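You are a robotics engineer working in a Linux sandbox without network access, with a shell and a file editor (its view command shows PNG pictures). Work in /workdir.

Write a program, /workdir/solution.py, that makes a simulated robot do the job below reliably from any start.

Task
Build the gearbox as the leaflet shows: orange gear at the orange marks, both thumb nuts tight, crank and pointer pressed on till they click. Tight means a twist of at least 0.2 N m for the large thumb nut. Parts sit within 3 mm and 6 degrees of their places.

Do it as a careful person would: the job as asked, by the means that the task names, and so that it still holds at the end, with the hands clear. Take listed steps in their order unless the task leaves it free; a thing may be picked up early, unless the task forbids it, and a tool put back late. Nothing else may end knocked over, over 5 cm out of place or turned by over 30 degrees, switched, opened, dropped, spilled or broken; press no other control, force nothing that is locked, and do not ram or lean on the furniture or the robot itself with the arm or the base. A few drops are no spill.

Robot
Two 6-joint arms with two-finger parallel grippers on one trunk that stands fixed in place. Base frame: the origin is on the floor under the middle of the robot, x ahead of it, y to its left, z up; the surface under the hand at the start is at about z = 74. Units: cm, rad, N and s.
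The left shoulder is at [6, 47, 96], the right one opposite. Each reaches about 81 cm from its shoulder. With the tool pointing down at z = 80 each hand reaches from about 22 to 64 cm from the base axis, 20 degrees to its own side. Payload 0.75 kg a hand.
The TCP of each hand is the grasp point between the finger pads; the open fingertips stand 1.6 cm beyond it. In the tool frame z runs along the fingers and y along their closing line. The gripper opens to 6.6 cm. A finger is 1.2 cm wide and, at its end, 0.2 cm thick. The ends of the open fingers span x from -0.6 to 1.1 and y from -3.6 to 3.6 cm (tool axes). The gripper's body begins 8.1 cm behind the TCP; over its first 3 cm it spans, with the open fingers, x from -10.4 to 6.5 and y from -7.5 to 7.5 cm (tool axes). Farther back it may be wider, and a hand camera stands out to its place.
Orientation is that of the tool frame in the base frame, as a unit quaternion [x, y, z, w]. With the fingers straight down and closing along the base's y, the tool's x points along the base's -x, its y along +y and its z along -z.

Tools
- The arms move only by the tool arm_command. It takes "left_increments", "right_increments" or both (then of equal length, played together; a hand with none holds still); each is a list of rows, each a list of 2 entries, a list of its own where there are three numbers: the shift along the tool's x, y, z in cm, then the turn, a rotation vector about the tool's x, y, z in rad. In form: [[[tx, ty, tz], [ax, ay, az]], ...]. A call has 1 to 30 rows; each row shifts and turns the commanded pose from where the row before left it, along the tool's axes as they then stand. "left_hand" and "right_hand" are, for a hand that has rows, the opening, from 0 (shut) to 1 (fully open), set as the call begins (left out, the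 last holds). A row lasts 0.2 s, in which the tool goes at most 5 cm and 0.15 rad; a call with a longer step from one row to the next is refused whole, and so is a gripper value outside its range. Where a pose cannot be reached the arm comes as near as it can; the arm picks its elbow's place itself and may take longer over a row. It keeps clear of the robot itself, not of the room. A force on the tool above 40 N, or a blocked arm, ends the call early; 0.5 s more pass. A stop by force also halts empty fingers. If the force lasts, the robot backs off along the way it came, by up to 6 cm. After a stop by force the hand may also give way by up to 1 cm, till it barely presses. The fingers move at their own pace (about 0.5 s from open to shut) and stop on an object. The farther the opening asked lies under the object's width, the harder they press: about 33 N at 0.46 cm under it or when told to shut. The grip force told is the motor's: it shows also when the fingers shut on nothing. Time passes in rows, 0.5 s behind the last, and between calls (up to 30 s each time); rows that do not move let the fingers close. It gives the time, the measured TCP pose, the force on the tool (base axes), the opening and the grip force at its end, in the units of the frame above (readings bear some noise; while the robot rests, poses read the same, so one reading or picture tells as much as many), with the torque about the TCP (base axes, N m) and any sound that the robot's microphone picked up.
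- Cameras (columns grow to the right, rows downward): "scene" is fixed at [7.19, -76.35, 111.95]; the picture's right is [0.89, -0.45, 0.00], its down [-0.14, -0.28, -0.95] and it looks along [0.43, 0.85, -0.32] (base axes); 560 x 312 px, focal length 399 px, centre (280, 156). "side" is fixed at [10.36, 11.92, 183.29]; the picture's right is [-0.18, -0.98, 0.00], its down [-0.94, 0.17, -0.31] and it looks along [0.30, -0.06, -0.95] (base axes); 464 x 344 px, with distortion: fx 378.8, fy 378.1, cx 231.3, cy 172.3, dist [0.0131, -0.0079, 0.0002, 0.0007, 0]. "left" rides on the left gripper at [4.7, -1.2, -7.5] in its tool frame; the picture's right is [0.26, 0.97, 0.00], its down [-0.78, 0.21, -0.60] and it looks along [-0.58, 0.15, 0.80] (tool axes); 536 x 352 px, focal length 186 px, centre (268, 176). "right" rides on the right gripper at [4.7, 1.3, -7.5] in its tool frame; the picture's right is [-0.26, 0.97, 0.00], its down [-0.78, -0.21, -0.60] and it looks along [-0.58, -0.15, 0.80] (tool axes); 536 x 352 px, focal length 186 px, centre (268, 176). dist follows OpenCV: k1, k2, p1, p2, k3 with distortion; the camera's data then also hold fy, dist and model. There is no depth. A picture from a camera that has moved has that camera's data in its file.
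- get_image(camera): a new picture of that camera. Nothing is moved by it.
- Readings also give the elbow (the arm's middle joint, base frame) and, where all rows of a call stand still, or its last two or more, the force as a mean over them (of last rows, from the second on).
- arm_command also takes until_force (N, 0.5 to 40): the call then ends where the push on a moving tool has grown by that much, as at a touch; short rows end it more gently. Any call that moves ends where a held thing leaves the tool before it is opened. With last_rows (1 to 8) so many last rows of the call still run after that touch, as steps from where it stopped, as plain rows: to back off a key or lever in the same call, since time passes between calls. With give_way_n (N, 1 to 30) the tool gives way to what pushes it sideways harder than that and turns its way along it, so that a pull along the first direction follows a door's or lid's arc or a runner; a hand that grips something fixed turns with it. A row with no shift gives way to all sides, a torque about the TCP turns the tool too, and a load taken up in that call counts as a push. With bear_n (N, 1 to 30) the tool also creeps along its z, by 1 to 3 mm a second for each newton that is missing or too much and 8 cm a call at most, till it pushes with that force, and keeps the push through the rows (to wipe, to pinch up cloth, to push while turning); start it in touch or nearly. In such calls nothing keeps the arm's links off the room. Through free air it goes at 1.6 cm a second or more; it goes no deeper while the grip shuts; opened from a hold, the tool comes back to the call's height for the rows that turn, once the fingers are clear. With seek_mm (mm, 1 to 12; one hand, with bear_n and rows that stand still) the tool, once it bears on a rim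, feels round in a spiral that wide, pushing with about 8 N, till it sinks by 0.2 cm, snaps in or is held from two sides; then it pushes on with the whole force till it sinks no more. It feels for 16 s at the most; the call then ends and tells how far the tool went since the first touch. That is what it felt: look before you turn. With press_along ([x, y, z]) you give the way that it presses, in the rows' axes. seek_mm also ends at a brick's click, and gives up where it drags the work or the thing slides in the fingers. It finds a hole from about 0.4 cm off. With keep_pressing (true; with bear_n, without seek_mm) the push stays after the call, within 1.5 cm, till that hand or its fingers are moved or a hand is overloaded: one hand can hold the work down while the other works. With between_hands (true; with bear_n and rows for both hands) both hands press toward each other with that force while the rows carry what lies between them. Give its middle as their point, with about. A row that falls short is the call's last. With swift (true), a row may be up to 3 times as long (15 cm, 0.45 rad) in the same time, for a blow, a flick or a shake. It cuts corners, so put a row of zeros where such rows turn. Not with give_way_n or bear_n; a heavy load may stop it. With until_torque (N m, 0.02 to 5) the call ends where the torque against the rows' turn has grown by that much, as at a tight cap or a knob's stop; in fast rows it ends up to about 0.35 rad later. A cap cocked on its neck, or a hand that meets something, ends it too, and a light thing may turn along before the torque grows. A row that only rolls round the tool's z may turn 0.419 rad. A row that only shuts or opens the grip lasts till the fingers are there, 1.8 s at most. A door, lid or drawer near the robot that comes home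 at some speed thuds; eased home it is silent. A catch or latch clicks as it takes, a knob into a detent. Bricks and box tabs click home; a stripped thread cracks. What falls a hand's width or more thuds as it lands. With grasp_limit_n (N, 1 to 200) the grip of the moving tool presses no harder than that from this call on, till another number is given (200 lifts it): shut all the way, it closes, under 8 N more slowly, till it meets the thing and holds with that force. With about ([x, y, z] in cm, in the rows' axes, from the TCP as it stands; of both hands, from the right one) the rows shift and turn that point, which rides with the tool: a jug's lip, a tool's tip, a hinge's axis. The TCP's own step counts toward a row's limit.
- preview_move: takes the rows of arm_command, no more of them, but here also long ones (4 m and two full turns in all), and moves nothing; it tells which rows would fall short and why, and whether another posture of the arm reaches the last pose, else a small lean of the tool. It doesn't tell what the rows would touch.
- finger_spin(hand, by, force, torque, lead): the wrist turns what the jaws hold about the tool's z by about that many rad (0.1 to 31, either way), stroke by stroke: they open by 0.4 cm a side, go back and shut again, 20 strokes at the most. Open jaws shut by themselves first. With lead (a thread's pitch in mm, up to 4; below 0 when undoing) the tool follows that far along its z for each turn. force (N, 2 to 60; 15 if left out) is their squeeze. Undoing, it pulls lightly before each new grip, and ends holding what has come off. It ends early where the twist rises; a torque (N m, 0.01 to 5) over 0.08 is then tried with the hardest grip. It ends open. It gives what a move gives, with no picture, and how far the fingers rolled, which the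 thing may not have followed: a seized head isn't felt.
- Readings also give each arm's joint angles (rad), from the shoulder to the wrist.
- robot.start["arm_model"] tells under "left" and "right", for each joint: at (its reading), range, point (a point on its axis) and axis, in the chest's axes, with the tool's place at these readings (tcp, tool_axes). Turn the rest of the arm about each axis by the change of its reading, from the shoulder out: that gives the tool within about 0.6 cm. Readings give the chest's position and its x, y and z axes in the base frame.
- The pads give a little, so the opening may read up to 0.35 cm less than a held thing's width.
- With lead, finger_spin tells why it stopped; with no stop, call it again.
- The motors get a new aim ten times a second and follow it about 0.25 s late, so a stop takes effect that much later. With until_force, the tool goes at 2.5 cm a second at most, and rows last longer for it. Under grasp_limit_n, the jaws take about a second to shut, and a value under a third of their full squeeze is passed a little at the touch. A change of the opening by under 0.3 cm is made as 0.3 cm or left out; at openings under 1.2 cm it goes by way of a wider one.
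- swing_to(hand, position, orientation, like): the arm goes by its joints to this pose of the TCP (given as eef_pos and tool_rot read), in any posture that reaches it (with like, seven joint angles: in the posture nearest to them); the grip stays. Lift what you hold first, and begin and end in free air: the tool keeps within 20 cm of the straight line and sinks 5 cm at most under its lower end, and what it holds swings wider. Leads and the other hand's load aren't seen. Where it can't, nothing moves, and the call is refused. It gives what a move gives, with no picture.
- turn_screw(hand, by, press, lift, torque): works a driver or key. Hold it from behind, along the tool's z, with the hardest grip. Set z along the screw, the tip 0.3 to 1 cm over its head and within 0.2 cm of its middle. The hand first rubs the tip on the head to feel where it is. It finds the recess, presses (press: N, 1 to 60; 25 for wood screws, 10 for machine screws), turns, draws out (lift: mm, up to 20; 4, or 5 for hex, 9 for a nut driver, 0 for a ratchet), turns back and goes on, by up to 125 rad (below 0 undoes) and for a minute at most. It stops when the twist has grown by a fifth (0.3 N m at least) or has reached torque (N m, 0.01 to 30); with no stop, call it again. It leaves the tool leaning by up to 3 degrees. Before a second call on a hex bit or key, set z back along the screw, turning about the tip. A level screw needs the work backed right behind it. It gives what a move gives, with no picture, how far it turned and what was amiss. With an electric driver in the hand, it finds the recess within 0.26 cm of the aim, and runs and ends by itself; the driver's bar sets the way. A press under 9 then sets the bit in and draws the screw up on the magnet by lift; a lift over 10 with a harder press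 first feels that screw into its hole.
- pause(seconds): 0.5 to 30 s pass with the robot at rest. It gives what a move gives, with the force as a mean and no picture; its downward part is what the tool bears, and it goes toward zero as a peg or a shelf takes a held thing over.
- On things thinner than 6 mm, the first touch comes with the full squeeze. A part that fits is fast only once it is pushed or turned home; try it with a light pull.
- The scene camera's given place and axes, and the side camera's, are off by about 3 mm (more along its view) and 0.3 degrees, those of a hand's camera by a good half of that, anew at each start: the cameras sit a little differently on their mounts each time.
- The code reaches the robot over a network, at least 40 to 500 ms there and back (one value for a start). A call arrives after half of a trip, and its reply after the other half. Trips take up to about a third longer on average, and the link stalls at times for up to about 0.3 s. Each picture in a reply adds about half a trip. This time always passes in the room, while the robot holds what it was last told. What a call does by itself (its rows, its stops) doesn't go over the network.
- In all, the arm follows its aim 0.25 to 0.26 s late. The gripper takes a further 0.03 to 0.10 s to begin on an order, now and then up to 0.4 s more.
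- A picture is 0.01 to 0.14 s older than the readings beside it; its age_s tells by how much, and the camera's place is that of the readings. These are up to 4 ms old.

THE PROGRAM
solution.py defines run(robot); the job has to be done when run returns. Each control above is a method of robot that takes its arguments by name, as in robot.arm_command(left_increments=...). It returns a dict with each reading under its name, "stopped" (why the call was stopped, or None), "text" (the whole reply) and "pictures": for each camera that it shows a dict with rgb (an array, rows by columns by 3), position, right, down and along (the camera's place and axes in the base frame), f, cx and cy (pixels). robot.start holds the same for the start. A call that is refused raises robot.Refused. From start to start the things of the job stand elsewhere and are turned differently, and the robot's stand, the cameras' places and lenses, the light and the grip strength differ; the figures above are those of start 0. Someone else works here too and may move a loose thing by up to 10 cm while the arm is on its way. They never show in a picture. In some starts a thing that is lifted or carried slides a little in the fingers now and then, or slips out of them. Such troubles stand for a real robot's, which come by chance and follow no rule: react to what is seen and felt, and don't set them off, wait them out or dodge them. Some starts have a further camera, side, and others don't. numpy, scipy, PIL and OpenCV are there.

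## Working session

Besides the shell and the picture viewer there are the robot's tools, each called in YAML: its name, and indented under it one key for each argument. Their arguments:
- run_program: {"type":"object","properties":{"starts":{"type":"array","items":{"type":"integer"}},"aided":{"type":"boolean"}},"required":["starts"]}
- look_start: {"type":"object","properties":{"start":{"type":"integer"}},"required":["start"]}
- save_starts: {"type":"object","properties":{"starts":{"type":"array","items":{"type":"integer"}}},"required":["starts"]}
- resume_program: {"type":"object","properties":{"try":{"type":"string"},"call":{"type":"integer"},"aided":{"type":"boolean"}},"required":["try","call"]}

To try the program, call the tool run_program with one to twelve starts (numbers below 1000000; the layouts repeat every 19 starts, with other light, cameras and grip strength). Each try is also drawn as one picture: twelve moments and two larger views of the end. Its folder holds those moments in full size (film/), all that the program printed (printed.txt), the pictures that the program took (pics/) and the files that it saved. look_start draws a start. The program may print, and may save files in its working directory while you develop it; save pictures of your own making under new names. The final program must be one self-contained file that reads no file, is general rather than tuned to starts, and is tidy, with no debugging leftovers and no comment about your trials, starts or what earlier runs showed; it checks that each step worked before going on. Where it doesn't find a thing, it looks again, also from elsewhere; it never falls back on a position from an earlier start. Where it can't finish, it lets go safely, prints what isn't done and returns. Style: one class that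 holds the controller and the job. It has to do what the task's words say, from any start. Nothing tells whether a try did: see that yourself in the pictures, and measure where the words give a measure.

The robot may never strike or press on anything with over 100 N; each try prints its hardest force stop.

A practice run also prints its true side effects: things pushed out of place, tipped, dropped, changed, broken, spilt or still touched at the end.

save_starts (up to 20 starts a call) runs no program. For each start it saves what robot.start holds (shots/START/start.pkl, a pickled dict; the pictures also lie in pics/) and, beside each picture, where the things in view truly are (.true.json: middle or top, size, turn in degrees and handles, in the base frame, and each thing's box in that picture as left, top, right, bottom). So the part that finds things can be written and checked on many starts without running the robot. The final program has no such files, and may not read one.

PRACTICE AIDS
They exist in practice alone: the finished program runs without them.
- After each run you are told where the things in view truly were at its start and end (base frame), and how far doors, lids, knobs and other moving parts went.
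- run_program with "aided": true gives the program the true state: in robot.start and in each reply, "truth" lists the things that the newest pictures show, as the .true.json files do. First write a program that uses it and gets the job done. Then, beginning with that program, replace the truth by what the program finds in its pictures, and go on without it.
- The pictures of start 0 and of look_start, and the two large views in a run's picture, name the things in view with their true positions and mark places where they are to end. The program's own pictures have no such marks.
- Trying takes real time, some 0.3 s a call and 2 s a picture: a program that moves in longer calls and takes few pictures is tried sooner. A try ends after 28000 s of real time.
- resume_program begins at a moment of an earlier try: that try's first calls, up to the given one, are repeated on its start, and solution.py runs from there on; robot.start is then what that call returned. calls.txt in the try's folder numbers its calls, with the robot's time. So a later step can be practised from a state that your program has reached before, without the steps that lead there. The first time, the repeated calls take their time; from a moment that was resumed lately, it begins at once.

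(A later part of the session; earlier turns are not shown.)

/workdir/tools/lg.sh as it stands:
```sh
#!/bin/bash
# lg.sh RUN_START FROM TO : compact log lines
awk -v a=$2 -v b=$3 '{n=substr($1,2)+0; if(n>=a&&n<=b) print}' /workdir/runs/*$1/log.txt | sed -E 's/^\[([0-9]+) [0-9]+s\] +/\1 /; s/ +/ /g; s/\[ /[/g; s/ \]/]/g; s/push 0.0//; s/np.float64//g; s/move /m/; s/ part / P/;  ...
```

```bash
cd /workdir/src; cat h_job.py
```

```text
    # ------------------------------------------------------------ the job

    def offset(self, put):
        """How far a part is from its seat on the base: sideways, in height and in tilt."""
        pose = inverse(self.seat_of(put)) @ self.pose_of(put.part)
        return np.linalg.norm(pose[:2, 3]), pose[2, 3], tilt_of(pose)

    def sits(self, put, slack):
        """Whether a part is down on its seat, within a slack in cm; in doubt it is looked at from another side as well."""
        def near():
            aside, height, tilt = self.offset(put)
            return aside < slack + .05 and height < slack and tilt < min(.1, .03 + slack / 4)
        if not near() and self.height(put) < 1.1 and not put.part.shape.colour == 'dark':
            self.look_again(put.hand, put.part)
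            self.confirm(put.part)
        return near()

    def enter(self, put, mouth, depth, tries=3, aside=lambda: np.zeros(3), **options):
        """Brings the held part from above into the mouth of a hole or onto a pin, at a height over its seat."""
        for _ in range(tries):
            self.hover(put, mouth + .35, aside=aside)
            entered = self.lower(put, mouth - depth, aside=aside(), **options)
            self.may_have_moved(.5)
            self.check_hold(put.hand)
            if entered and self.height(put) < mouth - depth / 2:
                return True
            self.rise(put.hand, mouth + .4 - self.height(put), 2.)
        return False

    def twist_home(self, put):
        """Twists a bearing down its pocket, as long as it sinks."""
        aim, idle = self.carrying_pose(put, 0), 0
        self.move(put.hand, shifted(aim, .38 * UP), 1.5)
        for _ in range(7):
            before = self.height(put)
            self.work(put, aim, .24, .1 * (before > .42) * (1 + idle))
            idle = idle + 1 if before - self.height(put) < .025 else 0
            if self.height(put) < .04 or idle > (self.height(put) > .15):
                break
        self.may_have_moved(.5)
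        self.check_hold(put.hand)

    def fit_lower_bearing(self, put):
        self.carry(put, 2.2)
        for attempt in range(3):
            if attempt:
                self.rise(put.hand, .8, 2.)
            self.hover(put, .85)
            self.twist_home(put)
            if self.height(put) < (.36 if attempt else .22):
                break
        self.let_go(put, [.05, .05, .08, .04, .04, 0])
        self.rise(put.hand, 1.5)

    def fit_gear(self, put):
        gear, across = put.part, self.pose_of(self.base)[:3, 1]
        aside = 2.2 * across * np.sign(across @ (put.hand.shoulder - self.seat_of(put)[:3, 3]))
        self.carry(put, 3., aside)
        self.hover(put, 2.1, .25, 2, lambda: aside)
        for _ in range(2):
            if self.enter(put, 1.47, .45, wiggle=.09) and self.lower(put, .05, twist=.2, tries=5):
                break
        self.may_have_moved(.5)
        self.check_hold(put.hand)
        if self.height(put) > .9:
            raise Setback(f'the {gear.name} did not go into its bearing')
        self.let_go(put, [.04, .04, .1, .03, .03, .1], np.array([put.seat[0, 3], 0, DECK]))
        self.rise(put.hand, 2.5)

    def fit_sleeve(self, put):
        mouth = STUD_TOP - DECK
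        self.carry(put, mouth + 2)
        if not self.enter(put, mouth, .7, wiggle=.09):
            raise Setback('the sleeve did not go over its stud')
        self.lower(put, .6, 1.8, wiggle=.1)
        self.lower(put, .1, wiggle=.1)
        self.may_have_moved(2.)
        if self.offset(put)[0] > .7 or self.height(put) > 2.5:
            raise Setback('the sleeve did not go down its stud')
        self.let_go(put, np.zeros(6))
        self.assume(put.part, put.seat, [.03, .03, .1, .003, .003, 0], self.base)
        self.rise(put.hand, 4.)

    def fit_bridge(self, put):
        mouth = STUD_TOP - put.seat[2, 3]
        self.carry(put, mouth + 2.)
        if not self.enter(put, mouth, .7, wiggle=.09, twist=.015):
            raise Setback('the bridge did not go over the studs')
        self.lower(put, .05, .5, wiggle=.1, twist=.015)
        self.may_have_moved()
        for gear in self.gears:
            self.may_lean(gear.seat)
        self.check_hold(put.hand)
        self.let_go(put, [.05, .05, .15, .02, .02, .005])
        self.rise(put.hand, 4.)

    def fit_upper_bearing(self, put):
        self.start_on_shaft(put, tight=True)
        self.let_go(put, [.08, .08, .08, .03, .03, 0])
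        self.rise(put.hand, 1.2)

    def may_lean(self, seat):
        """Allows for the gear under a seat having leant in its lower bearing, and returns it."""
        gear = min(self.gears, key=lambda gear: abs(gear.seat[0, 3] - seat[0, 3]))
        self.loosen(gear, [.02, .02, .02, .015, .015, .05], np.array([seat[0, 3], 0, DECK]))
        return gear

    def shows_in_bore(self, view, bearing, gear):
        """Whether a picture has the colour of a gear's shaft in a bearing's bore."""
        spots = np.c_[np.vstack([ring(.15), ring(.3)]), np.full(48, .7)]
        pixels = project(view, apply(inverse(view.camera) @ self.pose_of(bearing), spots))
        return np.mean(pick(view.maps[gear.shape.colour], pixels[None]) > .2) > .4

    def start_on_shaft(self, put, tight):
        """Sets the held part on the tip of the shaft under its seat and slips it on, or pushes it on if it is a tight fit."""
        gear = self.may_lean(put.seat)
        tip = lambda: apply(self.pose_of(gear), [0, 0, gear.shape.points[:, 2].max()]) - self.seat_of(put)[:3, 3]
        self.carry(put, tip()[2] + 1.8)
        for _ in range(4):
            self.hover(put, tip()[2] + .3, aside=lambda: tip() * [1, 1, 0])
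            mouth, aside = tip()[2], tip() * [1, 1, 0]
            if tight:
                self.move(put.hand, self.carrying_pose(put, mouth - .45, aside), 1.5)
                self.press(put, mouth - .45 if mouth > 2 else .3, 12., .1)
            else:
                self.lower(put, mouth - .6, .22, wiggle=.08, aside=aside)
            self.may_have_moved(.5)
            self.may_lean(put.seat)
            view = self.check_hold(put.hand)
            entered = self.height(put) < mouth - (.2 if not tight else .12 if self.shows_in_bore(view, put.part, gear) else .3)
            if entered and not unseen(put.part, .35):
                return
            self.lean(put.hand, NO_PUSH)
            self.rise(put.hand, .6 + entered, 2.)
            if unseen(put.part, .35):
                break
        raise Setback(f'the {put.part.name} did not go over the shaft of the {gear.name}')

    def drive_bearing(self, put):
        """Pushes a bearing down its shaft and into its pocket, with a fingertip on either side of the shaft."""
        bearing = put.part
        for attempt in range(5):
            if self.sits(put, .12 + .03 * attempt) if attempt else self.height(put) < .1:
                return
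            plan = self.plan_press(shifted(self.seat_of(put), self.height(put) * UP), .8)
            hand, across = plan.hand, np.cross(plan.like[:, 1], UP)
            high_side = across * np.clip(-4 * self.pose_of(bearing)[:3, 2] @ across, -.4, .4) * (attempt > 0)
            top = lambda: apply(self.pose_of(bearing), [0, 0, .8]) + high_side
            self.reach_over(put, plan, top(), 1.3)
            self.touch(plan, top)
            self.attach(bearing, hand, np.zeros(6))
            self.press(put, .03, 26., .12 + .04 * attempt, 12. + 3 * attempt)
            self.lean(hand, NO_PUSH)
            self.attach(bearing, self.base, [.08, .08, .15, .04, .04, 0])
            self.may_lean(put.seat)
            self.rise(hand, .5)
            self.move(hand, shifted(self.pose_of(hand), .8 * UP), opening=3.6)
            self.expect(hand, bearing)

    def seat_bearing(self, put):
        """Presses a bearing down with both fingertips, on one side of its bore and then the other, until it sits level."""
        bearing = put.part
        for attempt in range(4):
            if self.sits(put, .13 + .03 * attempt) or self.offset(put)[0] > .25 and self.height(put) > .45:
                return
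            plan = self.plan_press(self.seat_of(put), .8)
            across = np.cross(plan.like[:, 1], UP)
            top = lambda side: apply(self.pose_of(bearing), [0, 0, .8]) + .5 * side * across
            first = 1 if self.pose_of(bearing)[:3, 2] @ across < 0 else -1
            self.reach_over(put, plan, top(first), 1.4)
            for side in (first, -first):
                self.tamp(plan, lambda: top(side), [7. + 4 * attempt], .1 + .04 * attempt)
                self.loosen(bearing, [.03, .03, .1, .04, .04, 0])
            self.move(plan.hand, shifted(self.pose_of(plan.hand), .8 * UP), opening=3.6)
            self.expect(plan.hand, bearing)

    def fit_nut(self, put):
        mouth = STUD_TOP - put.seat[2, 3]
        self.carry(put, mouth + 1.8)
        if not self.enter(put, mouth, .6, wiggle=.08):
            raise Setback('the thumb nut did not go over its stud')
        self.let_go(put, np.zeros(6))
        self.assume(put.part, shifted(put.seat, .8 * UP), [.08, .08, .25, .004, .004, 0], self.base)
        self.rise(put.hand, 2.5)

    def on_nut(self, put, plan, angle, height=.15):
        """The tool pose on a nut, so far into a stroke."""
        middle = np.r_[put.part.pose[:2, 3], put.seat[2, 3] + height - THREAD * angle]
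        return self.pose_of(self.base) @ frame(middle, about_z(-plan.first - angle)) @ plan.grip.frame

    def stroke(self, put, plan, start, end, step, **options):
        poses = [self.on_nut(put, plan, angle) for angle in np.linspace(start, end, int(abs(end - start) / step) + 2)[1:]]
        return self.follow(plan.hand, joints_for(plan.hand.shoulder, np.array(poses), STRETCH + .6)[0], **options)

    def grip_nut(self, put, plan, afresh):
        hand, goal = plan.hand, lambda: self.on_nut(put, plan, 0)
        if afresh or not hand.synced:
            self.travel(hand, self.on_nut(put, plan, 0, 2.5), plan.opening)
        self.may_have_moved(.5)
        self.loosen(put.part, [.02, .02, .08, 0, 0, 0])
        self.expect(hand, put.part)
        if not self.arrived(hand, goal, FINGERTIP, [.2, .2, .2]):
            self.steer(hand, goal, FINGERTIP, [.2, .2, .2], 3)
        self.shut_on(hand, put.part, plan.grip)

    def wrench(self, put, plan):
        """Turns a nut on in short steps and lets go. Returns the twist it bore: what was felt beyond an empty step's friction."""
        hand, twists = plan.hand, []
        for number in range(9):
            if number == 7:
                self.set_jaws(hand, plan.opening)
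            self.stroke(put, plan, .08 * number, .08 * (number + 1), .04, push=-3 * UP * (number < 7))
            arm = (self.pose_of(hand) - self.pose_of(put.part))[:3, 3] / 100
            twists.append(hand.twist + np.cross(arm, hand.force)[2])
        return sorted(twists[:7])[-2] - np.mean(twists[7:])

    def tighten(self, put):
        """Turns a nut down stroke by stroke until it resists, then on with the hardest grip until it has borne the twist.

        A nut that has slid down its stud and spins freely there has not taken the thread, and is taken to be upside down.
        """
        nut, borne, heights = put.part, [], []
        plan = self.plan_strokes(nut, frame(put.seat[:3, 3]))
        put.hand = hand = plan.hand
        for number in range(int(70 / plan.sweep)):
            self.grip_nut(put, plan, afresh=number == 0)
            heights.append(self.height(put))
            free = self.stroke(put, plan, 0, plan.sweep, .135, push=-1.5 * UP, until_torque=.15)
            self.set_jaws(hand, plan.opening)
            if free and number * plan.sweep > 16 and np.mean(heights[:2]) < .3:
                self.rise(hand, 3.)
                self.rearrange(nut, turn_over=True)
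                raise Setback('the thumb nut did not take the thread that way up')
            if free:
                nut.pose = shifted(nut.pose, -UP * min(THREAD * plan.sweep, max(0, self.height(put))))
                self.stroke(put, plan, plan.sweep, 0, .14)
                continue
            self.grip_nut(put, plan, afresh=True)
            borne.append(self.wrench(put, plan))
            if borne[-1] > TIGHT + .03 or len(borne) > 2 and min(borne[-3:]) > TIGHT / 2:
                self.doubts += [f'a thumb nut bore only {max(borne):.2f} N m'] * bool(max(borne) < TIGHT)
                self.rise(hand, 3.)
                self.expect(hand, nut)
                return
            self.stroke(put, plan, .72, 0, .14)
        raise Setback('the thumb nut did not get tight')

    def fit_cap(self, put):
        most = 18. if tilt_of(self.pose_of(put.hand) @ frame(rot=DOWN)) < .6 else 8.
        self.start_on_shaft(put, tight=False)
        self.press(put, -.4, most)
        self.may_have_moved(.5)
        self.check_hold(put.hand)
        self.let_go(put, [.05, .05, .08, .03, .03, .1])
        self.rise(put.hand, 2.5)

    def click_home(self, put):
        """Presses the crank or the pointer down with the shut fingers until it clicks."""
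        cap = put.part
        for attempt in range(3):
            if self.clicked and self.sits(put, .24 + .03 * attempt):
                return
            plan = self.plan_press(shifted(self.seat_of(put), .4 * UP), 1.6)
            top = lambda: apply(self.pose_of(cap), [0, 0, 1.6])
            self.reach_over(put, plan, top(), 0)
            self.tamp(plan, top, [12.] if self.clicked else np.arange(10., 27 + 4 * attempt, 4), .05 * attempt)
            self.loosen(cap, [.03, .03, .3, .03, .03, .1])
            self.move(plan.hand, shifted(self.pose_of(plan.hand), 2 * UP))
            self.set_jaws(plan.hand, 3.6)
            self.expect(plan.hand, cap)
        if not self.clicked:
            self.doubts.append(f'the {cap.name} was not heard to click')

    def pick_up(self, parts, seat):
        """Takes one of the parts so that it can be put on a seat, with stops on the table where that needs another grip."""
        for attempt in range(8):
            self.find_lost()
            for shift in (0, 1, -1):
                if all(part.pose is None or part.seat is not None for part in parts):
                    self.survey(shift)
            loose = [part for part in parts if part.pose is not None and part.seat is None]
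            if not loose:
                raise Unfinished(f'no {parts[0].name} was found')
            targets = lambda: np.array([self.pose_of(self.base) @ spun(seat, angle) for angle in self.spins(parts[0])])
            loose.sort(key=lambda part: np.linalg.norm((self.pose_of(part) - targets()[0])[:3, 3]))
            plans = ((part, self.plan(part, shifted_all(targets(), .2))) for part in loose)
            part, plan = next((pair for pair in plans if pair[1]), (loose[0], None))
            if plan is None:
                self.rearrange(part) if attempt % 2 else self.search([(30, 20, .3), (30, 4, .3), (30, -4, .3), (30, -20, .3)])
                continue
            self.take(part, plan)
            put = self.aim_at(plan.hand, shifted_all(targets(), .2), self.base) if plan.final else None
            if put:
                put.seat = shifted(put.seat, -.2 * UP)
                self.takes.append(put.like)
                return put
            self.set_down(plan.hand, () if plan.final else plan.targets)
            self.expect(plan.hand, part)
        raise Setback(f'no good grip was found on the {parts[0].name}')

    def spins(self, part):
        return (0, np.pi) if part is self.bridge else np.arange(24) * np.pi / 12

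    def stayed_on_seat(self, put):
        """Looks afresh whether a part that was last known over its seat is on that seat's axis, at whatever height."""
        part, place = put.part, self.seat_of(put)[:3, 3]
        last = part.last if part.pose is None else self.pose_of(part)[:3, 3]
        if last is None or np.linalg.norm((last - place)[:2]) > (3 if part.pose is None else 1.2):
            return False
        spins, seen = ROUND if part.shape.symmetry == 1 else [0], 0
        for side in SIDES:
            part.pose = part.pose if seen else None
            view = self.view_of(put.hand, self.seat_of(put)[:3, 3], 19., *side)
            if not seen:
                self.assume(part, put.seat, [.15, .15, .2, .06, .06, .1], self.base)
                self.refit(view, part, [shifted(spun(put.seat, angle), height * UP) for angle in spins for height in np.arange(0, 3, .25)])
                self.correct(view, [part], 7)
            seen = seen + 1 if (part.support or 0) > .5 else 0
            if seen == 2:
                part.last = None
                return True
        self.lose(part)
        return False

    def free_hands(self):
        for hand in self.hands:
            if hand.held:
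                self.set_down(hand)

    def fit(self, step):
        """Puts one of the step's parts on its seat and checks that it sits there, in several attempts if need be."""
        put, self.takes = None, []
        for attempt in range(8):
            self.shunned = list(self.takes)
            try:
                self.free_hands()
                pressable = lambda: step.finish and self.offset(put)[0] < step.catch + .05 * attempt
                if not (put and self.stayed_on_seat(put) and (pressable() or self.sits(put, step.slack))):
                    put, self.clicked = self.pick_up(step.parts, step.seat), False
                    step.insert(put)
                    self.expect(put.hand, put.part)
                if step.finish and self.offset(put)[0] < .9:
                    step.finish(put)
                if self.sits(put, step.slack):
                    put.part.seat = step.seat
                    return
                print(f'The {put.part.name} does not sit right; trying again.')
            except Setback as setback:
                print(f'Setback: {setback}; trying again.')
        raise Unfinished(f'the {step.parts[0].name} could not be fitted')

    def steps(self):
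        """The steps in the leaflet's order. A part that is within its step's catch of the seat's axis is not taken off again."""
        def step(parts, along, height, insert, finish=None, catch=.8, slack=.3):
            return Record(parts=parts, seat=frame([along, 0, height]), insert=insert, finish=finish, catch=catch, slack=slack)
        return ([step(self.bearings, x, 1.65, self.fit_lower_bearing, self.seat_bearing, .2) for x in POCKETS]
                + [step([gear], x, 1., self.fit_gear, slack=.4) for x, gear in zip(POCKETS, self.gears)]
                + [step(self.sleeves, x, DECK, self.fit_sleeve) for x in STUDS]
                + [step([self.bridge], 0, 7.13, self.fit_bridge)]
                + [step(self.bearings, x, 7.63, self.fit_upper_bearing, self.drive_bearing) for x in POCKETS]
                + [step(self.nuts, x, 8.13, self.fit_nut, self.tighten) for x in STUDS]
                + [step([cap], x, 9.15, self.fit_cap, self.click_home) for cap, x in ((self.pointer, 6.), (self.crank, -6.))])

    def lay_out(self):
        """Moves the small parts that the growing gearbox would bar the way to, while they can still be got at."""
        for part in [self.pointer, self.crank] + self.nuts:
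            for _ in range(3):
                try:
                    self.free_hands()
                    self.find_lost()
                    if part.pose is not None and not self.handy(part, self.lying(part), self.obstacles_later(part), 5.):
                        self.rearrange(part)
                except (Setback, Unfinished) as trouble:
                    print(f'Setback: {trouble}.')
                self.shunned = list(self.takes)

    def withdraw(self):
        """Lets go of what the hands still hold, on the table if that can be done, and takes them clear."""
        for hand in self.hands:
            try:
                if hand.held:
                    self.set_down(hand)
            except (Setback, Unfinished):
                hand.held = None
                self.set_jaws(hand, WIDEST)
        for hand in self.hands:
            self.park(hand)

    def build(self):
        left = self.steps()
        try:
            self.get_ready()
            self.lay_out()
            while left:
                self.fit(left[0])
                left.pop(0)
            print('The gearbox is built.', *(f'In doubt: {doubt}.' for doubt in self.doubts))
        except (Unfinished, self.robot.Refused) as trouble:
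            print(f'Stopped: {trouble}. Still to be fitted: {", ".join(step.parts[0].name for step in left)}.')
        self.withdraw()


def run(robot):
    GearboxBuilder(robot).build()
```

```bash
cd /workdir/src; cat f_plan.py
```

```text
    # ------------------------------------------------------------ planning

    def obstacles(self, without=None):
        found = [apply(self.pose_of(part), part.shape.cloud) for part in self.parts
                 if part.pose is not None and part is not without and not any(part is hand.held for hand in self.hands)]
        if self.leaflet is not None:
            sheet = np.mgrid[-LEAFLET[0] / 2 - 1:LEAFLET[0] / 2 + 1.1:2, 0:LEAFLET[1] + 1.5:2, 1:2].reshape(3, -1).T
            found.append(apply(self.leaflet, sheet))
        return np.vstack(found)

    def posture_cost(self, hand, poses):
        """How awkward tool poses, and those just above them, are for an arm; infinite out of reach."""
        cost = 3 * np.arccos(np.clip(-poses[..., 2, 2], -1, 1)) ** 2
        for lift in (0, 2.5):
            q, distance = joints_for(hand.shoulder - lift * UP, poses)
            _, lean, _, roll, pitch, twist = np.moveaxis(q, -1, 0)
            fine = (24 < distance) & (distance < STRETCH) & (.32 < pitch) & (pitch < 2.05) & (np.abs(roll) < 2.5)
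            fine &= (np.abs(twist) < 2.85) & (lean < 1.15)
            cost = cost + np.where(fine, .06 * np.maximum(distance - 56, 0) ** 2 + .06 * twist ** 2 + .15 * roll ** 2
                                   + 3 * np.maximum(.65 - pitch, 0) ** 2, np.inf)
        x, y, z = np.moveaxis(poses[..., :3, :3] @ HAND_CORNERS.T + poses[..., :3, 3:], -2, 0)
        clear = (z > TABLE + .5) & (np.hypot(x, np.maximum(np.abs(y) - TRUNK[0], 0)) > TRUNK[1])
        return np.where(clear.all(-1), cost, np.inf)

    def shun_cost(self, poses):
        """What it costs that tool poses are like those of grips that came to nothing."""
        return sum(1.2 * np.exp(4 * ((poses[..., :3, :3] * rot).sum((-2, -1)) - 3)) for rot in self.shunned)

    def contact_cost(self, pose, opening, points, graze):
        """How near the hand comes to the table and to the points; infinite if it touches, or its fingertips more than graze them."""
        points = apply(inverse(pose), points[np.linalg.norm(points - pose[:3, 3], axis=1) < 24])
        fingers = finger(-1, opening) + finger(1, opening)
        cost = 0.
        for part in fingers + HAND_BODY:
            fine = part is fingers[0] or part is fingers[3]
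            gap = apply(pose, part.points)[:, 2].min() - TABLE + .3 * fine
            if len(points):
                gap = min(gap, depth_in(part, points).min())
            gap = gap * 4 + .3 if fine else gap
            if gap < .5 - 4 * graze * fine:
                return np.inf
            cost += max(0, 2 - gap) ** 2
        return cost

    def best_pose(self, costs, poses, opening, points, graze=0.):
        """The whole cost and the number of the best of the tool poses, whose postures cost so much."""
        best = np.inf, None
        for number in np.argsort(costs):
            if costs[number] >= best[0]:
                break
            cost = costs[number] + self.contact_cost(poses[number], opening, points, graze)
            if cost < best[0]:
                best = cost, number
        return best

    def alike(self, part, pose):
        """The poses in which a part lies just as in this one."""
        count = part.shape.symmetry or 24
        return np.array([spun(pose, 2 * np.pi * k / count) for k in range(count)])

    def lying(self, part):
        """A loose part's pose, raised as far as it is thought to reach into the table."""
        pose = self.pose_of(part)
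        return shifted(pose, UP * max(0, TABLE - apply(pose, part.shape.points)[:, 2].min()))

    def resting(self, kind, rot, spot, level=TABLE):
        return frame(np.r_[spot[:2] - (rot @ kind.centre)[:2], level - (kind.points @ rot[2]).min()], rot)

    def free_places(self, part, rots):
        """Poses with these orientations in which the part would rest on the bare table, clear of all else."""
        others, found = self.obstacles(part)[:, :2], []
        along, across, gap = (2, 3, 1.5) if part is self.bridge else (5, 6, 2.5)
        for spot in np.mgrid[22:64:along, -40:50:across].reshape(2, -1).T:
            if self.on_table(self.wood, ring(2, spot, 8)).min() < .3:
                continue
            near = others[np.linalg.norm(others - spot, axis=1) < part.shape.radius + 3]
            for rot in rots:
                pose = self.resting(part.shape, rot, spot)
                own = apply(pose, part.shape.cloud[::5])[:, :2]
                if self.on_table(self.wood, own).min() > .3 and np.linalg.norm(own[:, None] - near, axis=2).min(initial=9) > gap:
                    found.append(pose)
        return found

    def stopovers(self, part):
        """Places where the part could be set down to be gripped anew, each as the poses that lie alike."""
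        headings = ROUND[:18] if part is self.bridge else ROUND[::3]
        rots = [about_z(heading) @ rest for rest in part.shape.stable
                for heading in headings[:1 if rest[2, 2] > .99 and not part.shape.symmetry else None]]
        return [self.alike(part, pose) for pose in self.free_places(part, rots)]

    def plan(self, part, targets):
        """The first grip on the cheapest way to one of the targets, straight or by way of the table."""
        options = [(hand, grip) for hand in self.hands for grip in part.shape.grips]
        places = [self.alike(part, self.lying(part)), np.array(targets)]
        points = self.obstacles(part)
        postures, exact, cost = {}, {}, np.zeros((len(options), 0))
        for more in (False, True):
            places += self.stopovers(part) if more else []
            for place in range(cost.shape[1], len(places)):
                for hand in self.hands:
                    mine = [k for k, option in enumerate(options) if option[0] is hand]
                    tools = places[place][None] @ np.array([options[k][1].frame for k in mine])[:, None]
                    costs = self.posture_cost(hand, tools) + self.shun_cost(tools) * (place == 0)
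                    postures.update({(k, place): row for k, row in zip(mine, costs)})
                cost = np.c_[cost, [postures[k, place].min() + options[k][1].cost / 2 for k in range(len(options))]]
            while True:
                total, way = cheapest_way(cost)
                unsure = [edge for edge in way if edge not in exact]
                if not unsure:
                    break
                for k, place in unsure:
                    grip = options[k][1]
                    value, exact[k, place] = self.best_pose(postures[k, place], places[place] @ grip.frame, grip.width + .9, points)
                    cost[k, place] = value + grip.cost / 2
            if total < REGRIP + .5:
                break
        if not way:
            return None
        (k, _), (_, place) = way[:2]
        hand, grip = options[k]
        return Record(cost=total, hand=hand, grip=grip, take=places[0][exact[k, 0]] @ grip.frame, final=place == 1, targets=places[place])

    def plan_tumble(self, part):
        """The easiest of the grips that turn a part over."""
        points, plans = self.obstacles(part), []
        for hand in self.hands:
            for grip in part.shape.tumbles:
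                takes = self.alike(part, self.lying(part)) @ grip.frame
                costs = np.where(np.abs(takes[:, 2, 1]) < .3, self.posture_cost(hand, takes) + self.shun_cost(takes), np.inf)
                cost, number = self.best_pose(costs + grip.cost, takes, grip.width + .9, points)
                if number is not None:
                    plans.append(Record(cost=cost, hand=hand, grip=grip, take=takes[number], final=False))
        return min(plans, key=lambda plan: plan.cost, default=None)

    def plan_fetch(self, part):
        """The easiest grip across a part's hub from any side, even askew, which is good enough to move it elsewhere."""
        pose, hub, points = self.lying(part), part.shape.grips[0], self.obstacles(part)
        level = apply(hub.frame, FINGERTIP)[2]
        place = apply(pose, [0, 0, np.clip(part.shape.centre[2], level - .1, level + .3)])
        rots = np.array([about_z(heading) @ turn([slope, 0, 0]) @ leaning(0, tilt)
                         for heading in ROUND for slope in (0, -.17, .17, -.33, .33) for tilt in np.radians(np.arange(-50, 51, 5))])
        takes = np.array([frame(place - rot @ FINGERTIP, rot) for rot in rots if abs(rot[:, 1] @ pose[:3, 2]) < .35])
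        best = Record(cost=np.inf)
        for hand in self.hands:
            costs = self.posture_cost(hand, takes) + self.shun_cost(takes) + 15 * (takes[:, :3, 1] @ pose[:3, 2]) ** 2
            for number in np.argsort(costs):
                if costs[number] >= best.cost:
                    break
                x, y, z = (apply(inverse(takes[number]) @ pose, part.shape.cloud) - FINGERTIP).T
                width = max(hub.width, 2 * np.abs(y[(np.abs(x) < .9 - .3 * z) & (z < .2)]).max(initial=0))
                cost = costs[number] + width - hub.width + self.contact_cost(takes[number], width + .9, points, .1)
                if cost < best.cost and width < WIDEST - 1:
                    grip = Record(frame=inverse(pose) @ takes[number], width=width, least=hub.width, tilt=0.)
                    best = Record(cost=cost, hand=hand, grip=grip, take=takes[number], final=False)
        return best if np.isfinite(best.cost) else None

    def obstacles_later(self, part):
        """What will stand in the way of taking a part when the gearbox is all but built."""
        built = [apply(self.pose_of(self.base) @ step.seat, step.parts[0].shape.cloud) for step in self.steps()[:-2]]
        return np.vstack([self.obstacles(part)] + built)

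    def handy(self, part, pose, points, most):
        """Whether a part that lies at a pose among these points can be taken in a fitting grip, for less than a cost."""
        takes = np.vstack([self.alike(part, pose) @ grip.frame for grip in part.shape.grips])
        opening = max(grip.width for grip in part.shape.grips) + .9
        return any(self.best_pose(self.posture_cost(hand, takes), takes, opening, points)[0] < most for hand in self.hands)

    def plan_put(self, hand, targets):
        """The best of the targets for the held part, as it is held."""
        tools = targets @ inverse(hand.held.pose)
        costs = self.posture_cost(hand, tools) + self.shun_cost(tools)
        number = self.best_pose(costs, tools, hand.opening + .9, self.obstacles(), graze=.3)[1]
        return None if number is None else targets[number]

    def around(self, seat, holds, without=None):
        """For each hand and grip, the tool poses all round a seat's axis, going clockwise, and what each costs."""
        points = self.obstacles(without)
        for hand in self.hands:
            for grip in holds:
                poses = np.array([spun(seat, -angle) @ grip.frame for angle in ROUND])
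                costs = self.posture_cost(hand, poses)
                for k in np.flatnonzero(np.isfinite(costs)):
                    costs[k] += self.contact_cost(shifted(poses[k], .4 * UP), grip.width + 1., points, .3)
                yield hand, grip, poses, costs

    def plan_strokes(self, nut, seat):
        """The hand, the grip and the first angle of the longest easy turn about a seat, and the length of that turn."""
        best = -np.inf, None
        for hand, grip, _, costs in self.around(self.pose_of(self.base) @ seat, nut.shape.grips, nut):
            for first in range(len(ROUND)):
                run = np.roll(costs, -first)[:21]
                values = 4 * np.log(ROUND[5:21]) - np.maximum.accumulate(run)[5:]
                if values.max() > best[0]:
                    best = values.max(), Record(hand=hand, grip=grip, opening=grip.width + 1.1, first=ROUND[first], sweep=ROUND[5 + values.argmax()])
        if best[1] is None:
            raise Unfinished(f'no hand can turn the {nut.name}')
        return best[1]

    def plan_press(self, pose, top):
        """The hand and the tool's orientation that can best press on a part at this pose, so high over its underside."""
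        best = np.inf, None
        for hand, grip, poses, costs in self.around(pose, grips([(0, 0, top)], .6, tilts=np.r_[TILTS, .07, .2])):
            costs = costs + 4 * grip.tilt + .2 * np.abs(joints_for(hand.shoulder, poses)[0] - hand.joints).sum(1)
            if costs.min() < best[0]:
                best = costs.min(), Record(hand=hand, like=poses[costs.argmin(), :3, :3])
        if best[1] is None:
            raise Unfinished('no hand can press the part home')
        return best[1]
```

```bash
cd /workdir/src; cat g_hand.py
```

```text
    # ------------------------------------------------------------ handling

    def dropped(self, hand):
        part, hand.held = hand.held, None
        self.lose(part)
        raise Setback(f'the {part.name} slipped out of the fingers')

    def may_slide(self, hand, amount=1.):
        """Allows for the held part having slid and swivelled between the fingertips."""
        self.loosen(hand.held, amount * np.array([.06, .02, .06, .008, .035, .015]), FINGERTIP - .5 * UP)

    def may_have_moved(self, amount=1.):
        """Allows for the base having been pushed along the table."""
        self.loosen(self.base, amount * np.array([.1, .1, 0, 0, 0, .01]))

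    def check_hold(self, hand, amount=1.):
        """Looks at the held part, and finds it anew if it has slid or swivelled far between the fingertips."""
        part = hand.held
        if hand.opening < .4:
            self.dropped(hand)
        self.may_slide(hand, amount)
        view = self.look(hand)
        if unseen(part, .6):
            pose, support, down = part.pose, part.support, -self.pose_of(hand)[2, :3] * [1, 0, 1]
            self.refit(view, part, [shifted(turned(part.pose, [0, angle, 0], FINGERTIP - .5 * UP), slide * down)
                                    for slide in (0, .3, -.3) for angle in np.r_[0, np.arange(-.8, .81, .16 / part.shape.radius ** .5)]])
            self.may_slide(hand, 2.)
            self.correct(view, [part], 10)
            if unseen(part, min(.7, support + .3)):
                part.pose, part.support = pose, support
        return view

    def arrived(self, hand, goal, point, tolerance):
        """Whether a point that rides on the tool is within a tolerance (x, y, z) of where goal() has it."""
        return np.linalg.norm((apply(goal(), point) - apply(self.pose_of(hand), point)) / tolerance) < 1

    def steer(self, hand, goal, point, tolerance, tries=4, looks=True):
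        for _ in range(tries):
            self.move(hand, goal(), 4., free=True)
            if looks:
                self.check_hold(hand, .3) if hand.held else self.look(hand)
            if self.arrived(hand, goal, point, tolerance):
                return

    def grasp_pose(self, part, plan):
        like = plan.take[:3, :3] if part.shape.symmetry == 0 else None
        poses = [tool_for(pose, inverse(plan.grip.frame), like) for pose in self.alike(part, self.pose_of(part))[:2]]
        return max(poses[:max(1, part.shape.symmetry)], key=lambda pose: np.trace(pose[:3, :3].T @ plan.take[:3, :3]))

    def expect(self, hand, part):
        self.look(hand)
        self.confirm(part)

    def confirm(self, part):
        """Gives up a part that the last picture didn't show where it was, and those of its kind that went with it."""
        if unseen(part) and not (part.shape.colour == 'dark' and part.parent is self.base):
            for other in self.parts:
                if other.shape is part.shape and other.seat is None and unseen(other):
                    self.lose(other)
            raise Setback(f'the {part.name} is not where it was')

    def shut_on(self, hand, part, grip):
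        self.set_jaws(hand, 0)
        if not grip.least - .6 < hand.opening < grip.width + .3:
            self.set_jaws(hand, min(WIDEST, max(grip.width, hand.opening) + 1.1))
            self.rise(hand, 3.)
            self.lose(part)
            raise Setback(f'the fingers missed the {part.name}')

    def grasp(self, part, plan):
        hand, width = plan.hand, plan.grip.width
        above = lambda height: lambda: shifted(self.grasp_pose(part, plan), height * UP)
        self.takes.append(plan.take[:3, :3])
        self.travel(hand, above(5)(), min(WIDEST, width + (2. if part.shape.teeth else 1.1)))
        self.loosen(part, [.2, .2, .05, .02, .02, .02])
        self.expect(hand, part)
        self.steer(hand, above(2 if part.shape.teeth else 1.3), FINGERTIP, [.25, .25, .5])
        self.steer(hand, above(0), FINGERTIP, [.13, .13, .09], looks=False)
        self.expect(hand, part)
        if not self.arrived(hand, above(0), FINGERTIP, [.17, .17, .12]):
            self.steer(hand, above(0), FINGERTIP, [.13, .13, .09], looks=False)
        if not self.arrived(hand, above(0), FINGERTIP, [.6, .6, .45]):
            raise Setback(f'the fingers did not get to the {part.name}')
        self.shut_on(hand, part, plan.grip)
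        self.vacate(part)
        hand.held, part.seat = part, None
        self.attach(part, hand, [.04, .12, .04, .015, .02, .02])
        part.pose = turned(part.pose, np.cross([0, 1, 0], part.pose[:3, 2]) * part.pose[1, 2], FINGERTIP)

    def take(self, part, plan):
        self.grasp(part, plan)
        hand, start = plan.hand, self.pose_of(plan.hand)
        self.rise(hand, 2.5, 3.)
        if self.pose_of(hand)[2, 3] < start[2, 3] + 1.2:
            self.move(hand, start)
            self.let_go(Record(hand=hand, part=part, parent=None), [.1, .1, .1, .04, .04, .04])
            self.may_have_moved(2.)
            raise Setback(f'the {part.name} is stuck')
        self.check_hold(hand)

    def aim_at(self, hand, targets, parent=None):
        """Chooses among the targets, which ride with a parent, and returns how the held part is to be put there."""
        target = self.plan_put(hand, targets)
        if target is None:
            return None
        return Record(hand=hand, part=hand.held, parent=parent, like=(target @ inverse(hand.held.pose))[:3, :3],
                      seat=target if parent is None else inverse(self.pose_of(parent)) @ target)

    def seat_of(self, put):
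        return put.seat if put.parent is None else self.pose_of(put.parent) @ put.seat

    def carrying_pose(self, put, height, aside=np.zeros(3)):
        target = shifted(self.seat_of(put), height * UP + aside)
        return tool_for(target, put.part.pose, put.like if put.part.shape.symmetry == 0 else None)

    def height(self, put):
        return (self.pose_of(put.part) - self.seat_of(put))[2, 3]

    def carry(self, put, height, aside=np.zeros(3)):
        for _ in range(2):
            self.travel(put.hand, self.carrying_pose(put, height, aside))
            self.may_have_moved()
            self.check_hold(put.hand)
            if put.parent is None or not self.base_moved(put.hand):
                return
        self.travel(put.hand, self.carrying_pose(put, height, aside))

    def hover(self, put, height, tolerance=.08, tries=4, aside=lambda: np.zeros(3)):
        goal = lambda: self.carrying_pose(put, height, aside())
        self.steer(put.hand, goal, put.part.pose[:3, 3], [tolerance, tolerance, .2], tries)

    def work(self, put, aim, twist, wiggle, force=2., turns=2):
        """Twists the hand and what it holds to and fro and leads them round a small circle, under a push."""
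        hand, count = put.hand, 8 * turns
        start = shifted(aim, UP * ((self.pose_of(hand) - aim)[2, 3] - .04))
        middle, poses = apply(start, hand.held.pose[:3, 3] if hand.held else FINGERTIP), []
        for row in range(1, count + 2):
            phase, size = min(row, count) * np.pi / 4, wiggle * min(1, row / 4, max(0, count - row) / 3)
            poses.append(shifted(turned(start, twist * math.sin(phase) * UP, middle), size * np.array([math.cos(phase), math.sin(phase), 0])))
        path = joints_for(hand.shoulder, np.array(poses), STRETCH + .6)[0]
        hand.push = -force * UP
        return self.follow(hand, path, push=hand.push)

    def lower(self, put, height, stride=.3, twist=0., wiggle=0., tries=3, aside=np.zeros(3)):
        """Lowers the held part to a height over its seat, working it loose where it sticks. False if it stays stuck."""
        aim, level, stalls = self.carrying_pose(put, 0, aside), self.height(put), []
        while True:
            level = max(height, level - stride)
            self.move(put.hand, shifted(aim, level * UP), max(1.5, 2 * stride))
            lag = self.height(put) - level
            if lag > .2 or lag > .1 and put.hand.force[2] > 4:
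                if len(stalls) == tries or len(stalls) > 1 and stalls[-2] < min(.45, self.height(put) + .08):
                    return False
                stalls.append(self.height(put))
                self.work(put, aim, twist, wiggle * len(stalls))
                level = self.height(put)
            elif level == height:
                return True

    def press(self, put, height, most, wiggle=0., force=4.):
        """Pushes the held part straight down to a height over its seat or to a click, as hard as it takes up to the most."""
        hand, rot, stuck, drift = put.hand, self.pose_of(put.hand)[:3, :3], 0, np.zeros(3)
        for _ in range(24):
            before = self.height(put)
            level = max(height - .08, before - .3)
            aim = frame(self.seat_of(put)[:3, 3] + level * UP + drift - rot @ put.part.pose[:3, 3], rot)
            if not self.move(hand, aim, 2., push=-force * UP):
                return
            if wiggle and before - self.height(put) < .1 and not self.work(put, aim, 0, wiggle, force, 1):
                return
            sunk = before - self.height(put)
            if not hand.held:
                self.loosen(put.part, [.04, .04, .02, .01, .01, .01])
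                self.may_have_moved(.2)
                self.look(hand)
                if unseen(put.part, .3):
                    return
            if self.height(put) > .35:
                drift = np.clip(drift + (self.seat_of(put) - self.pose_of(put.part))[:3, 3] * [.5, .5, 0], -.35, .35)
            stuck = stuck + 1 if sunk < .05 and force >= most else 0
            if self.height(put) < height + .17 * (sunk < .05 and force > 18) or stuck > 1 or self.clicked:
                return
            force = np.clip(force + (3.5 if sunk < .05 else np.clip((before - sunk - level) / self.give(hand), -8, 3.5)), 3, most)

    def touching(self, plan, place, height=0.):
        """The tool pose with the lowest corners of the fingertips at a height over a place."""
        corner = FINGERTIP + [np.clip(-3.5 * plan.like[2, 0], -TIP_HALF, TIP_HALF), 0, 0]
        return frame(place + height * UP - plan.like @ corner, plan.like)

    def reach_over(self, put, plan, place, opening):
        """Brings the fingertips over a place on a part."""
        put.hand = plan.hand
        goal, now = self.touching(plan, place, 1.), self.pose_of(plan.hand)
        if plan.hand.synced and np.linalg.norm(goal[:3, 3] - now[:3, 3]) < 3 and np.abs(goal - now)[:3, :3].max() < .3:
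            self.move(plan.hand, goal, opening=opening)
        else:
            self.travel(plan.hand, goal, opening)
        self.expect(plan.hand, put.part)

    def touch(self, plan, place):
        """Sets the fingertips on a place, and returns the tool's pose for that."""
        self.steer(plan.hand, lambda: self.touching(plan, place(), .3), FINGERTIP, [.11, .11, .3], 3)
        aim = self.touching(plan, place())
        self.move(plan.hand, aim, 2., push=-2 * UP)
        return aim

    def tamp(self, plan, place, forces, wiggle=0.):
        """Presses with the fingertips on a place, with one force after the other until something clicks."""
        hand, aim = plan.hand, self.touch(plan, place)
        for force in forces:
            if not self.lean(hand, -force * UP) or not self.work(plan, aim, 0, wiggle, force, 1) or self.clicked:
                break
        self.lean(hand, NO_PUSH)
        self.rise(hand, .5)
        self.may_have_moved(.5)

    def let_go(self, put, sigmas, about=None):
        hand = put.hand
        self.attach(put.part, put.parent, np.zeros(6))
        self.loosen(put.part, sigmas, about)
        hand.held = None
        if hand.push[2] < -4:
            self.lean(hand, -3 * UP, 3)
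        self.set_jaws(hand, min(WIDEST, hand.opening + 1.))

    def set_down(self, hand, targets=()):
        """Sets the held part down on the bare table, at one of the targets if that can be done."""
        tried = []

        def aim(places):
            places = [place for place in places if all(np.linalg.norm((place - other)[:2, 3]) > 7 for other in tried)]
            return self.aim_at(hand, shifted_all(places, .1)) if places else None

        for _ in range(3):
            put = aim(targets) or aim([place for alike in self.stopovers(hand.held) for place in alike])
            if put is None:
                break
            self.carry(put, 2.)
            self.hover(put, .6, .3, 2)
            if self.height(put) < 1.3:
                self.lower(put, -.5, .25, tries=0)
                self.let_go(put, [.1, .1, .1, .04, .04, .04])
                self.rise(hand, 4.)
                return
            tried.append(put.seat)
        raise Unfinished(f'there is no place to set the {hand.held.name} down')

    def rearrange(self, part, turn_over=False):
        """Moves a part that no fitting grip can get at to the open table; one that lies the wrong way up is left to topple."""
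        tumble = self.plan_tumble(part) if turn_over or tilt_of(self.pose_of(part)) > 1 else None
        plan, rot = tumble or self.plan_fetch(part), self.pose_of(part)[:3, :3]
        if plan is None:
            raise Unfinished(f'the {part.name} cannot be taken as it lies')
        self.take(part, plan)
        if tumble:
            rot = leaning(0, .88 if plan.grip.tilt <= 0 else -.7) @ part.pose[:3, :3]
        places = self.free_places(part, [about_z(heading) @ rot for heading in ROUND[::3]])
        easy = [pose for pose in places if 27 < np.linalg.norm(pose[:2, 3] - plan.hand.shoulder[:2]) < 46 and abs(pose[1, 3]) > 20]
        later = self.obstacles_later(part)
        self.set_down(plan.hand, [pose for pose in easy if tumble or self.handy(part, pose, later, 2.5)] or easy or places)
        self.lose(part)
```

```bash
cd /workdir/src; cat b_shapes.py; cd ../tools; ./lg.sh 043_start152 440 464 200; cat dev_nut.py
```

```text
# ---------------------------------------------------------------- the gripper and the parts

WIDEST = 6.6
TIP_HALF = .49
DECK = 2.15
POCKETS = (-6., -2., 2., 6.)
STUDS = (-10.2, 10.2)
STUD_TOP = 9.9
THREAD = .125 / (2 * np.pi)
TIGHT = .2
ROUND = np.radians(np.arange(0, 360, 10))
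LEAFLET, LEAFLET_LEAN = (42., 29.7), .42
TILTS = np.radians([0, 8, 15, 22, 29, 36, 42, 47, 52])
ANY_TILTS = np.r_[TILTS, np.radians([60, 70, 80, 95, 110, -25, -45, -60, -75, -95])]


def finger(side, opening):
    """The solids of a finger: its tapering end, its bow and its root."""
    def section(left, right, inner, outer, z):
        return rectangle(left, right, side * (opening / 2 + inner), side * (opening / 2 + outer)), z
    return [solid('dark', section(-.13, .85, 0, .19, 1.61), section(-2.2, 2.12, .54, 2.73, -4.5)),
            solid('dark', section(-2.2, 2.4, .1, 2.7, -4.5), section(-2.2, 3.2, .1, 2.9, -5.5),
                  section(-2.2, 2.6, .1, 3., -6.5)),
            solid('dark', section(-2.2, 2.6, .1, 3., -6.3), section(-2.2, 2.2, .1, 4.2, -8.1))]


HAND_BODY = [prism(None, rectangle(-3.5, 3.5, -7.5, 7.5), -12., -8.1),
             prism(None, rectangle(-10.4, -3, -2.6, 2.6), -14., -8.1),
             prism(None, rectangle(2.9, 6.5, -3.1, 3.1), -11., -6.5),
             cylinder(None, 4.2, -22., -12., count=8)]
HAND_CORNERS = np.vstack([part.points for part in HAND_BODY])
TRUNK = (12., 19.5)


def grips(points, width, headings=(0.,), tilts=TILTS, cost=0., axes=np.eye(3)):
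    """Tool frames in a part's frame, with the lowest corner of the fingertips at the level of a point.

    The points, headings and tilts are in the given axes (rows), of which the third is up.
    """
    found = []
    for point in points:
        for heading in headings:
            for tilt in tilts:
                rot = leaning(heading, tilt)
                along = np.clip(tilt, -.33, .33)
                place = point + UP * (TIP_HALF - abs(along)) * abs(math.sin(tilt)) - rot @ (FINGERTIP + [along, 0, 0])
                found.append(Record(frame=frame(rot=np.transpose(axes)) @ frame(place, rot), width=width, least=width, tilt=tilt, cost=cost))
    return found


def shape(colour, edges, bulk, holds=(), rests=(), symmetry=0, teeth=None, stable=(0,), looks=None, level=.2, tumbles=()):
    """A kind of part.

    Symmetry counts its like positions about z (0: round). Rests are ways it can lie, stable those it is set down in.
    Holds are grips to fit it with, tumbles grips to turn it over with.
    """
    points = np.vstack([part.points for part in bulk])
    centre = (points.min(0) + points.max(0)) / 2
    rests = [aligning(np.array(down) / np.linalg.norm(down), -UP) for down in [-UP, *rests]]
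    return Record(colour=colour, edges=edges, bulk=bulk, grips=holds, tumbles=tumbles, symmetry=symmetry, teeth=teeth,
                  rests=rests, stable=[rests[k] for k in stable], level=TABLE + level,
                  looks=looks or [part for part in edges if part.shows], points=points, cloud=cloud(bulk, .8),
                  centre=centre, radius=np.linalg.norm(points - centre, axis=1).max())


def gear_shape(colour, count, low, height, pinion):
    pitch, high = count / 8, low + .78
    core = [cylinder(colour, .472, 0, height, chamfer=.09, count=16), cylinder(colour, .736, 1.6, 5.95, count=16)]
    if pinion:
        core.append(cylinder(colour, 1.45, high, high + 1.05, count=16, sigma=np.inf))
    tooth = np.array([(pitch + r, side * w) for r, w in ((-.4, .18), (0, .13), (.22, .06)) for side in (-1, 1)])
    teeth = [prism(colour, tooth @ about_z(2 * np.pi * k / count)[:2, :2], low, high) for k in range(count)]
    lying = [(low + .1, 0, -pitch + .2), (height - high, 0, pitch - .2)]
    return shape(colour, core + [cylinder(colour, pitch - .31, low, high)] + teeth,
                 core + [cylinder(colour, pitch + .1, low, high, count=16)],
                 grips([(0, 0, height - 1.4)], .95, tilts=ANY_TILTS), lying, stable=[2 if count < 12 else 1],
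                 teeth=Record(count=count, radius=pitch + .05, level=(low + high) / 2),
                 looks=core + [cylinder(colour, pitch + .03, low, high, count=16)])


def base_shape():
    block = solid('dark', (rounded(11.7, 4.18, .4), DECK), (rounded(11.75, 4.26, .4), .45), sigma=(1, 4))
    marks = [solid('dark', (rectangle(-11.22, -7.8, side * 1.98, side * 3.66), DECK), sign=-1, shows='orange')
             for side in (-1, 1)]
    studs = [cylinder(None, .42, DECK, STUD_TOP, (x, 0), count=8) for x in STUDS]
    return shape('dark', [block] + marks, [prism('dark', rectangle(-11.7, 11.7, -4.2, 4.2), .1, DECK)] + studs, symmetry=1, level=.1)


def bearing_shape():
    seal = [solid('seal', (ring(1.13), .8)), solid('seal', (ring(.67), .8), sign=-1)]
    return shape('seal', seal, [cylinder(None, 1.3, 0, .8, count=12)], grips([(0, 0, .5)], 2.6), level=.7)


def sleeve_shape():
    body = [cylinder('slate', .79, 0, 5, chamfer=.05, shows='dark')]
    return shape('dark', body, [cylinder('dark', .79, 0, 5, count=12)], grips([(0, 0, 3.3)], 1.6, tilts=ANY_TILTS), [(1, 0, 0)])


def bridge_shape():
    holes = [(ring(1.33, (x, 0)), 1.) for x in POCKETS] + [(ring(.44, (x, 0)), 1.) for x in STUDS]
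    edges = [solid('white', (rounded(11.62, 1.81, .43), 1.))] + [solid('white', hole, sign=-1, sigma=2) for hole in holes]
    return shape('white', edges, [prism('white', rectangle(-11.6, 11.6, -1.8, 1.8), 0, 1)],
                 grips([(0, 0, .1)], 3.6, tilts=TILTS[:7]) + grips([(-4, 0, .1), (4, 0, .1)], 3.6, tilts=TILTS[:6], cost=3),
                 symmetry=2, level=1.1)


def nut_shape():
    body = cylinder('blue', 1.31, 0, 1.3, chamfer=.08, sigma=1.5)
    tumbles = [Record(frame=frame([0, 0, .75], leaning(0, tilt)) @ frame(.35 * UP - FINGERTIP), width=2.65, least=2.65, tilt=tilt, cost=cost)
               for tilt, cost in ((-1.57, 0), (-1.3, 1), (1.57, 6))]
    return shape('blue', [body, solid('blue', (ring(.55), 1.3), sign=-1)], [cylinder('blue', 1.31, 0, 1.3, count=12)],
                 grips([(0, 0, .3)], 2.65, tilts=TILTS[:6]), [(1, 0, 0)], stable=(0, 1), tumbles=tumbles)


def crank_shape():
    arm = np.vstack([ring(.7, count=16), ring(.66, (2.41, 0), 16)])
    parts = [cylinder('orange', .94, 0, 1.59, chamfer=.05), prism('orange', arm, 1.15, 1.57),
             cylinder('dark', .61, 1.57, 3.73, (2.41, 0), chamfer=.06)]
    sides = [(0, side, .11) for side in (-1, 1)]
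    holds = grips([(0, 0, .4)], 1.9, (0, np.pi), TILTS[:6])
    holds += grips([(1.06, 0, .8)], 4.05, (np.pi / 2, -np.pi / 2), np.r_[TILTS, np.radians([58, 65, 78, 90, -45, -52, -58, -65, -78, -90])])
    return shape('orange', parts, parts, holds, sides + [(1.15, 0, -2.15), (-2.13, 0, 2.7)], symmetry=1, stable=(1, 2))


def pointer_shape():
    parts = [cylinder('red', .937, 0, 1.58, chamfer=.04), prism('red', np.vstack([ring(.937), [2.57, 0]]), 1.2, 1.58)]
    holds = grips([(0, 0, .45)], 1.9, np.radians([0, 20, -20, 180, 160, 200]))
    flanks = [np.array([math.cos(1.2), side * math.sin(1.2), 0]) for side in (1, -1)]
    tumbles = grips([(0, 0, -.8)], 1.9, ROUND[::3], (-.35, .5), axes=DOWN)
    for down in flanks:
        axes = [UP, np.cross(UP, down), -down]
        tumbles += grips([(.3, 0, -.35)], 1.9, [0], (-.3, -.15), axes=axes) + grips([(.3, 0, -.35)], 1.9, [np.pi], [.25], 1., axes)
    return shape('red', parts, parts, holds, [UP, (1.2, 0, -1.63), *flanks], symmetry=1, tumbles=tumbles)
440 ml n=26 e[-0 -0.7 0.1] F [3 -3 -1] push 1.5 tip [-10.08 -0.12 8.58] twist -0.01 open 2.51 grip 33.2
442 ml n=6 e[-0.4 -0.7 1.6] F [1 0 -1]  
442 TAKE thumb nut left cost 0.33 grip 0.0 final False at [42.1 14.4 82.6] tilt 4
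443 ml n=8 e[-0.3 -0.4 1.5] F [1 -0 -2]  
444 look l 
445 ml n=8 e[0.2 1 0.2] F [1 0 1]  
446 look l 
447 ml n=4 e[1.1 -0.1 -0.2] F [0 -0 1]  
448 look l 
450 ml n=7 e[-0.6 -0.8 1.8] F [1 -1 -2]  P[-9.98 -0.23 10.68] [-0.04 0.05]
451 look l thum:0.9
451 in hand [0.03 -0.1 0.21] [-0.08 0.02] open 2.51
453 ml n=41 e[1.1 0.3 -0.6] F [1 -1 1]  P[-24.01 -13.23 2.12] [0.07 -0.03]
454 look l thum:0.9
455 ml n=4 e[-1.1 -1.4 -0.7] F [1 -1 0]  P[-23.88 -13.48 0.69] [0.06 -0.03]
456 look l thum:1.0
457 ml n=3 e[-0.1 -0.1 -0.3] F [0 -0 1]  P[-24.02 -13.37 0.33] [0.07 -0.03]
458 ml n=2 e[-0 -0.1 -0.1] F [0 -2 2]  P[-24.02 -13.36 0.1] [0.07 -0.03]
459 ml n=3 e[-0.7 0.5 0.1] F [-1 2 7]  P[-24.09 -13.42 -0.12] [0.07 -0.03]
460 ml n=3 e[-0.4 0.4 2.2] F [-2 4 14]  P[-24.06 -13.4 -0.12] [0.07 -0.03]
460 RELEASE thumb nut in base [-24.06 -13.4 -0.12] axis [0.068 -0.027] | est [26.95 26.03 74.57] | true None
462 ml n=8 e[-0.6 -0.6 -0.2] F [-1 0 -2]  
462 LOSE thumb nut
462 PRINT Setback: the thumb nut did not take the thread that way up; trying again.
462 RETRY thumb nut lost True stayed False
463 ml n=6 e[-0.6 -1.1 0.5] F [1 0 -1]  
464 ml n=14 e[-1.3 -2.2 0.7] F [-0 0 -2]  
import sys; sys.path.insert(0,'/workdir/tools')
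from hooks import *
class T(Dev):
    built=False
    def may_lean(s,seat): pass
    def obstacles(s,without=None):
        P=super().obstacles(without)
        if not s.built: return P
        S=s.steps(); return np.vstack([P]+[apply(s.pose_of(s.base)@S[k].seat,S[k].parts[0].shape.cloud) for k in (4,5,6,7,11,12,13,14)])
    def fit_bridge(s,put):
        g=s.gears; s.gears=[]
        try: super().fit_bridge(put)
        finally: s.gears=g
def run(robot):
    b=T(robot); b.get_ready(); b.report(); b.save('s0')
    if b.run_steps(only=[8,9,10]):
        b.built=True; b.find_lost()
        N=sorted([n for n in b.nuts if n.pose is not None],key=lambda n:b.handy(n,b.lying(n),b.obstacles(n),3.),reverse=True)
        for n in b.nuts:
            if n is not N[0]: n.seat=frame([0,0,50])
        nut=N[0]; keep=nut.shape.tumbles
        for _ in range(3):
            try:
                b.free_hands(); b.find_lost()
                nut.shape.tumbles=grips([(0,0,.3)],2.65,tilts=(-.69,)); P=b.plan_tumble(nut); nut.shape.tumbles=keep
                b.take(nut,P); rot=leaning(0,.88)@nut.pose[:3,:3]
                b.set_down(P.hand,[p for p in b.free_places(nut,[about_z(h)@rot for h in ROUND[::3]]) if 30<np.linalg.norm(p[:2,3]-P.hand.shoulder[:2])<46]); b.look(P.hand); break
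            except Setback as e: b.log('PRE',e)
        b.run_steps(only=[15])
    b.withdraw(); b.log('END',b.doubts,'cpu',round(time.process_time()))
```

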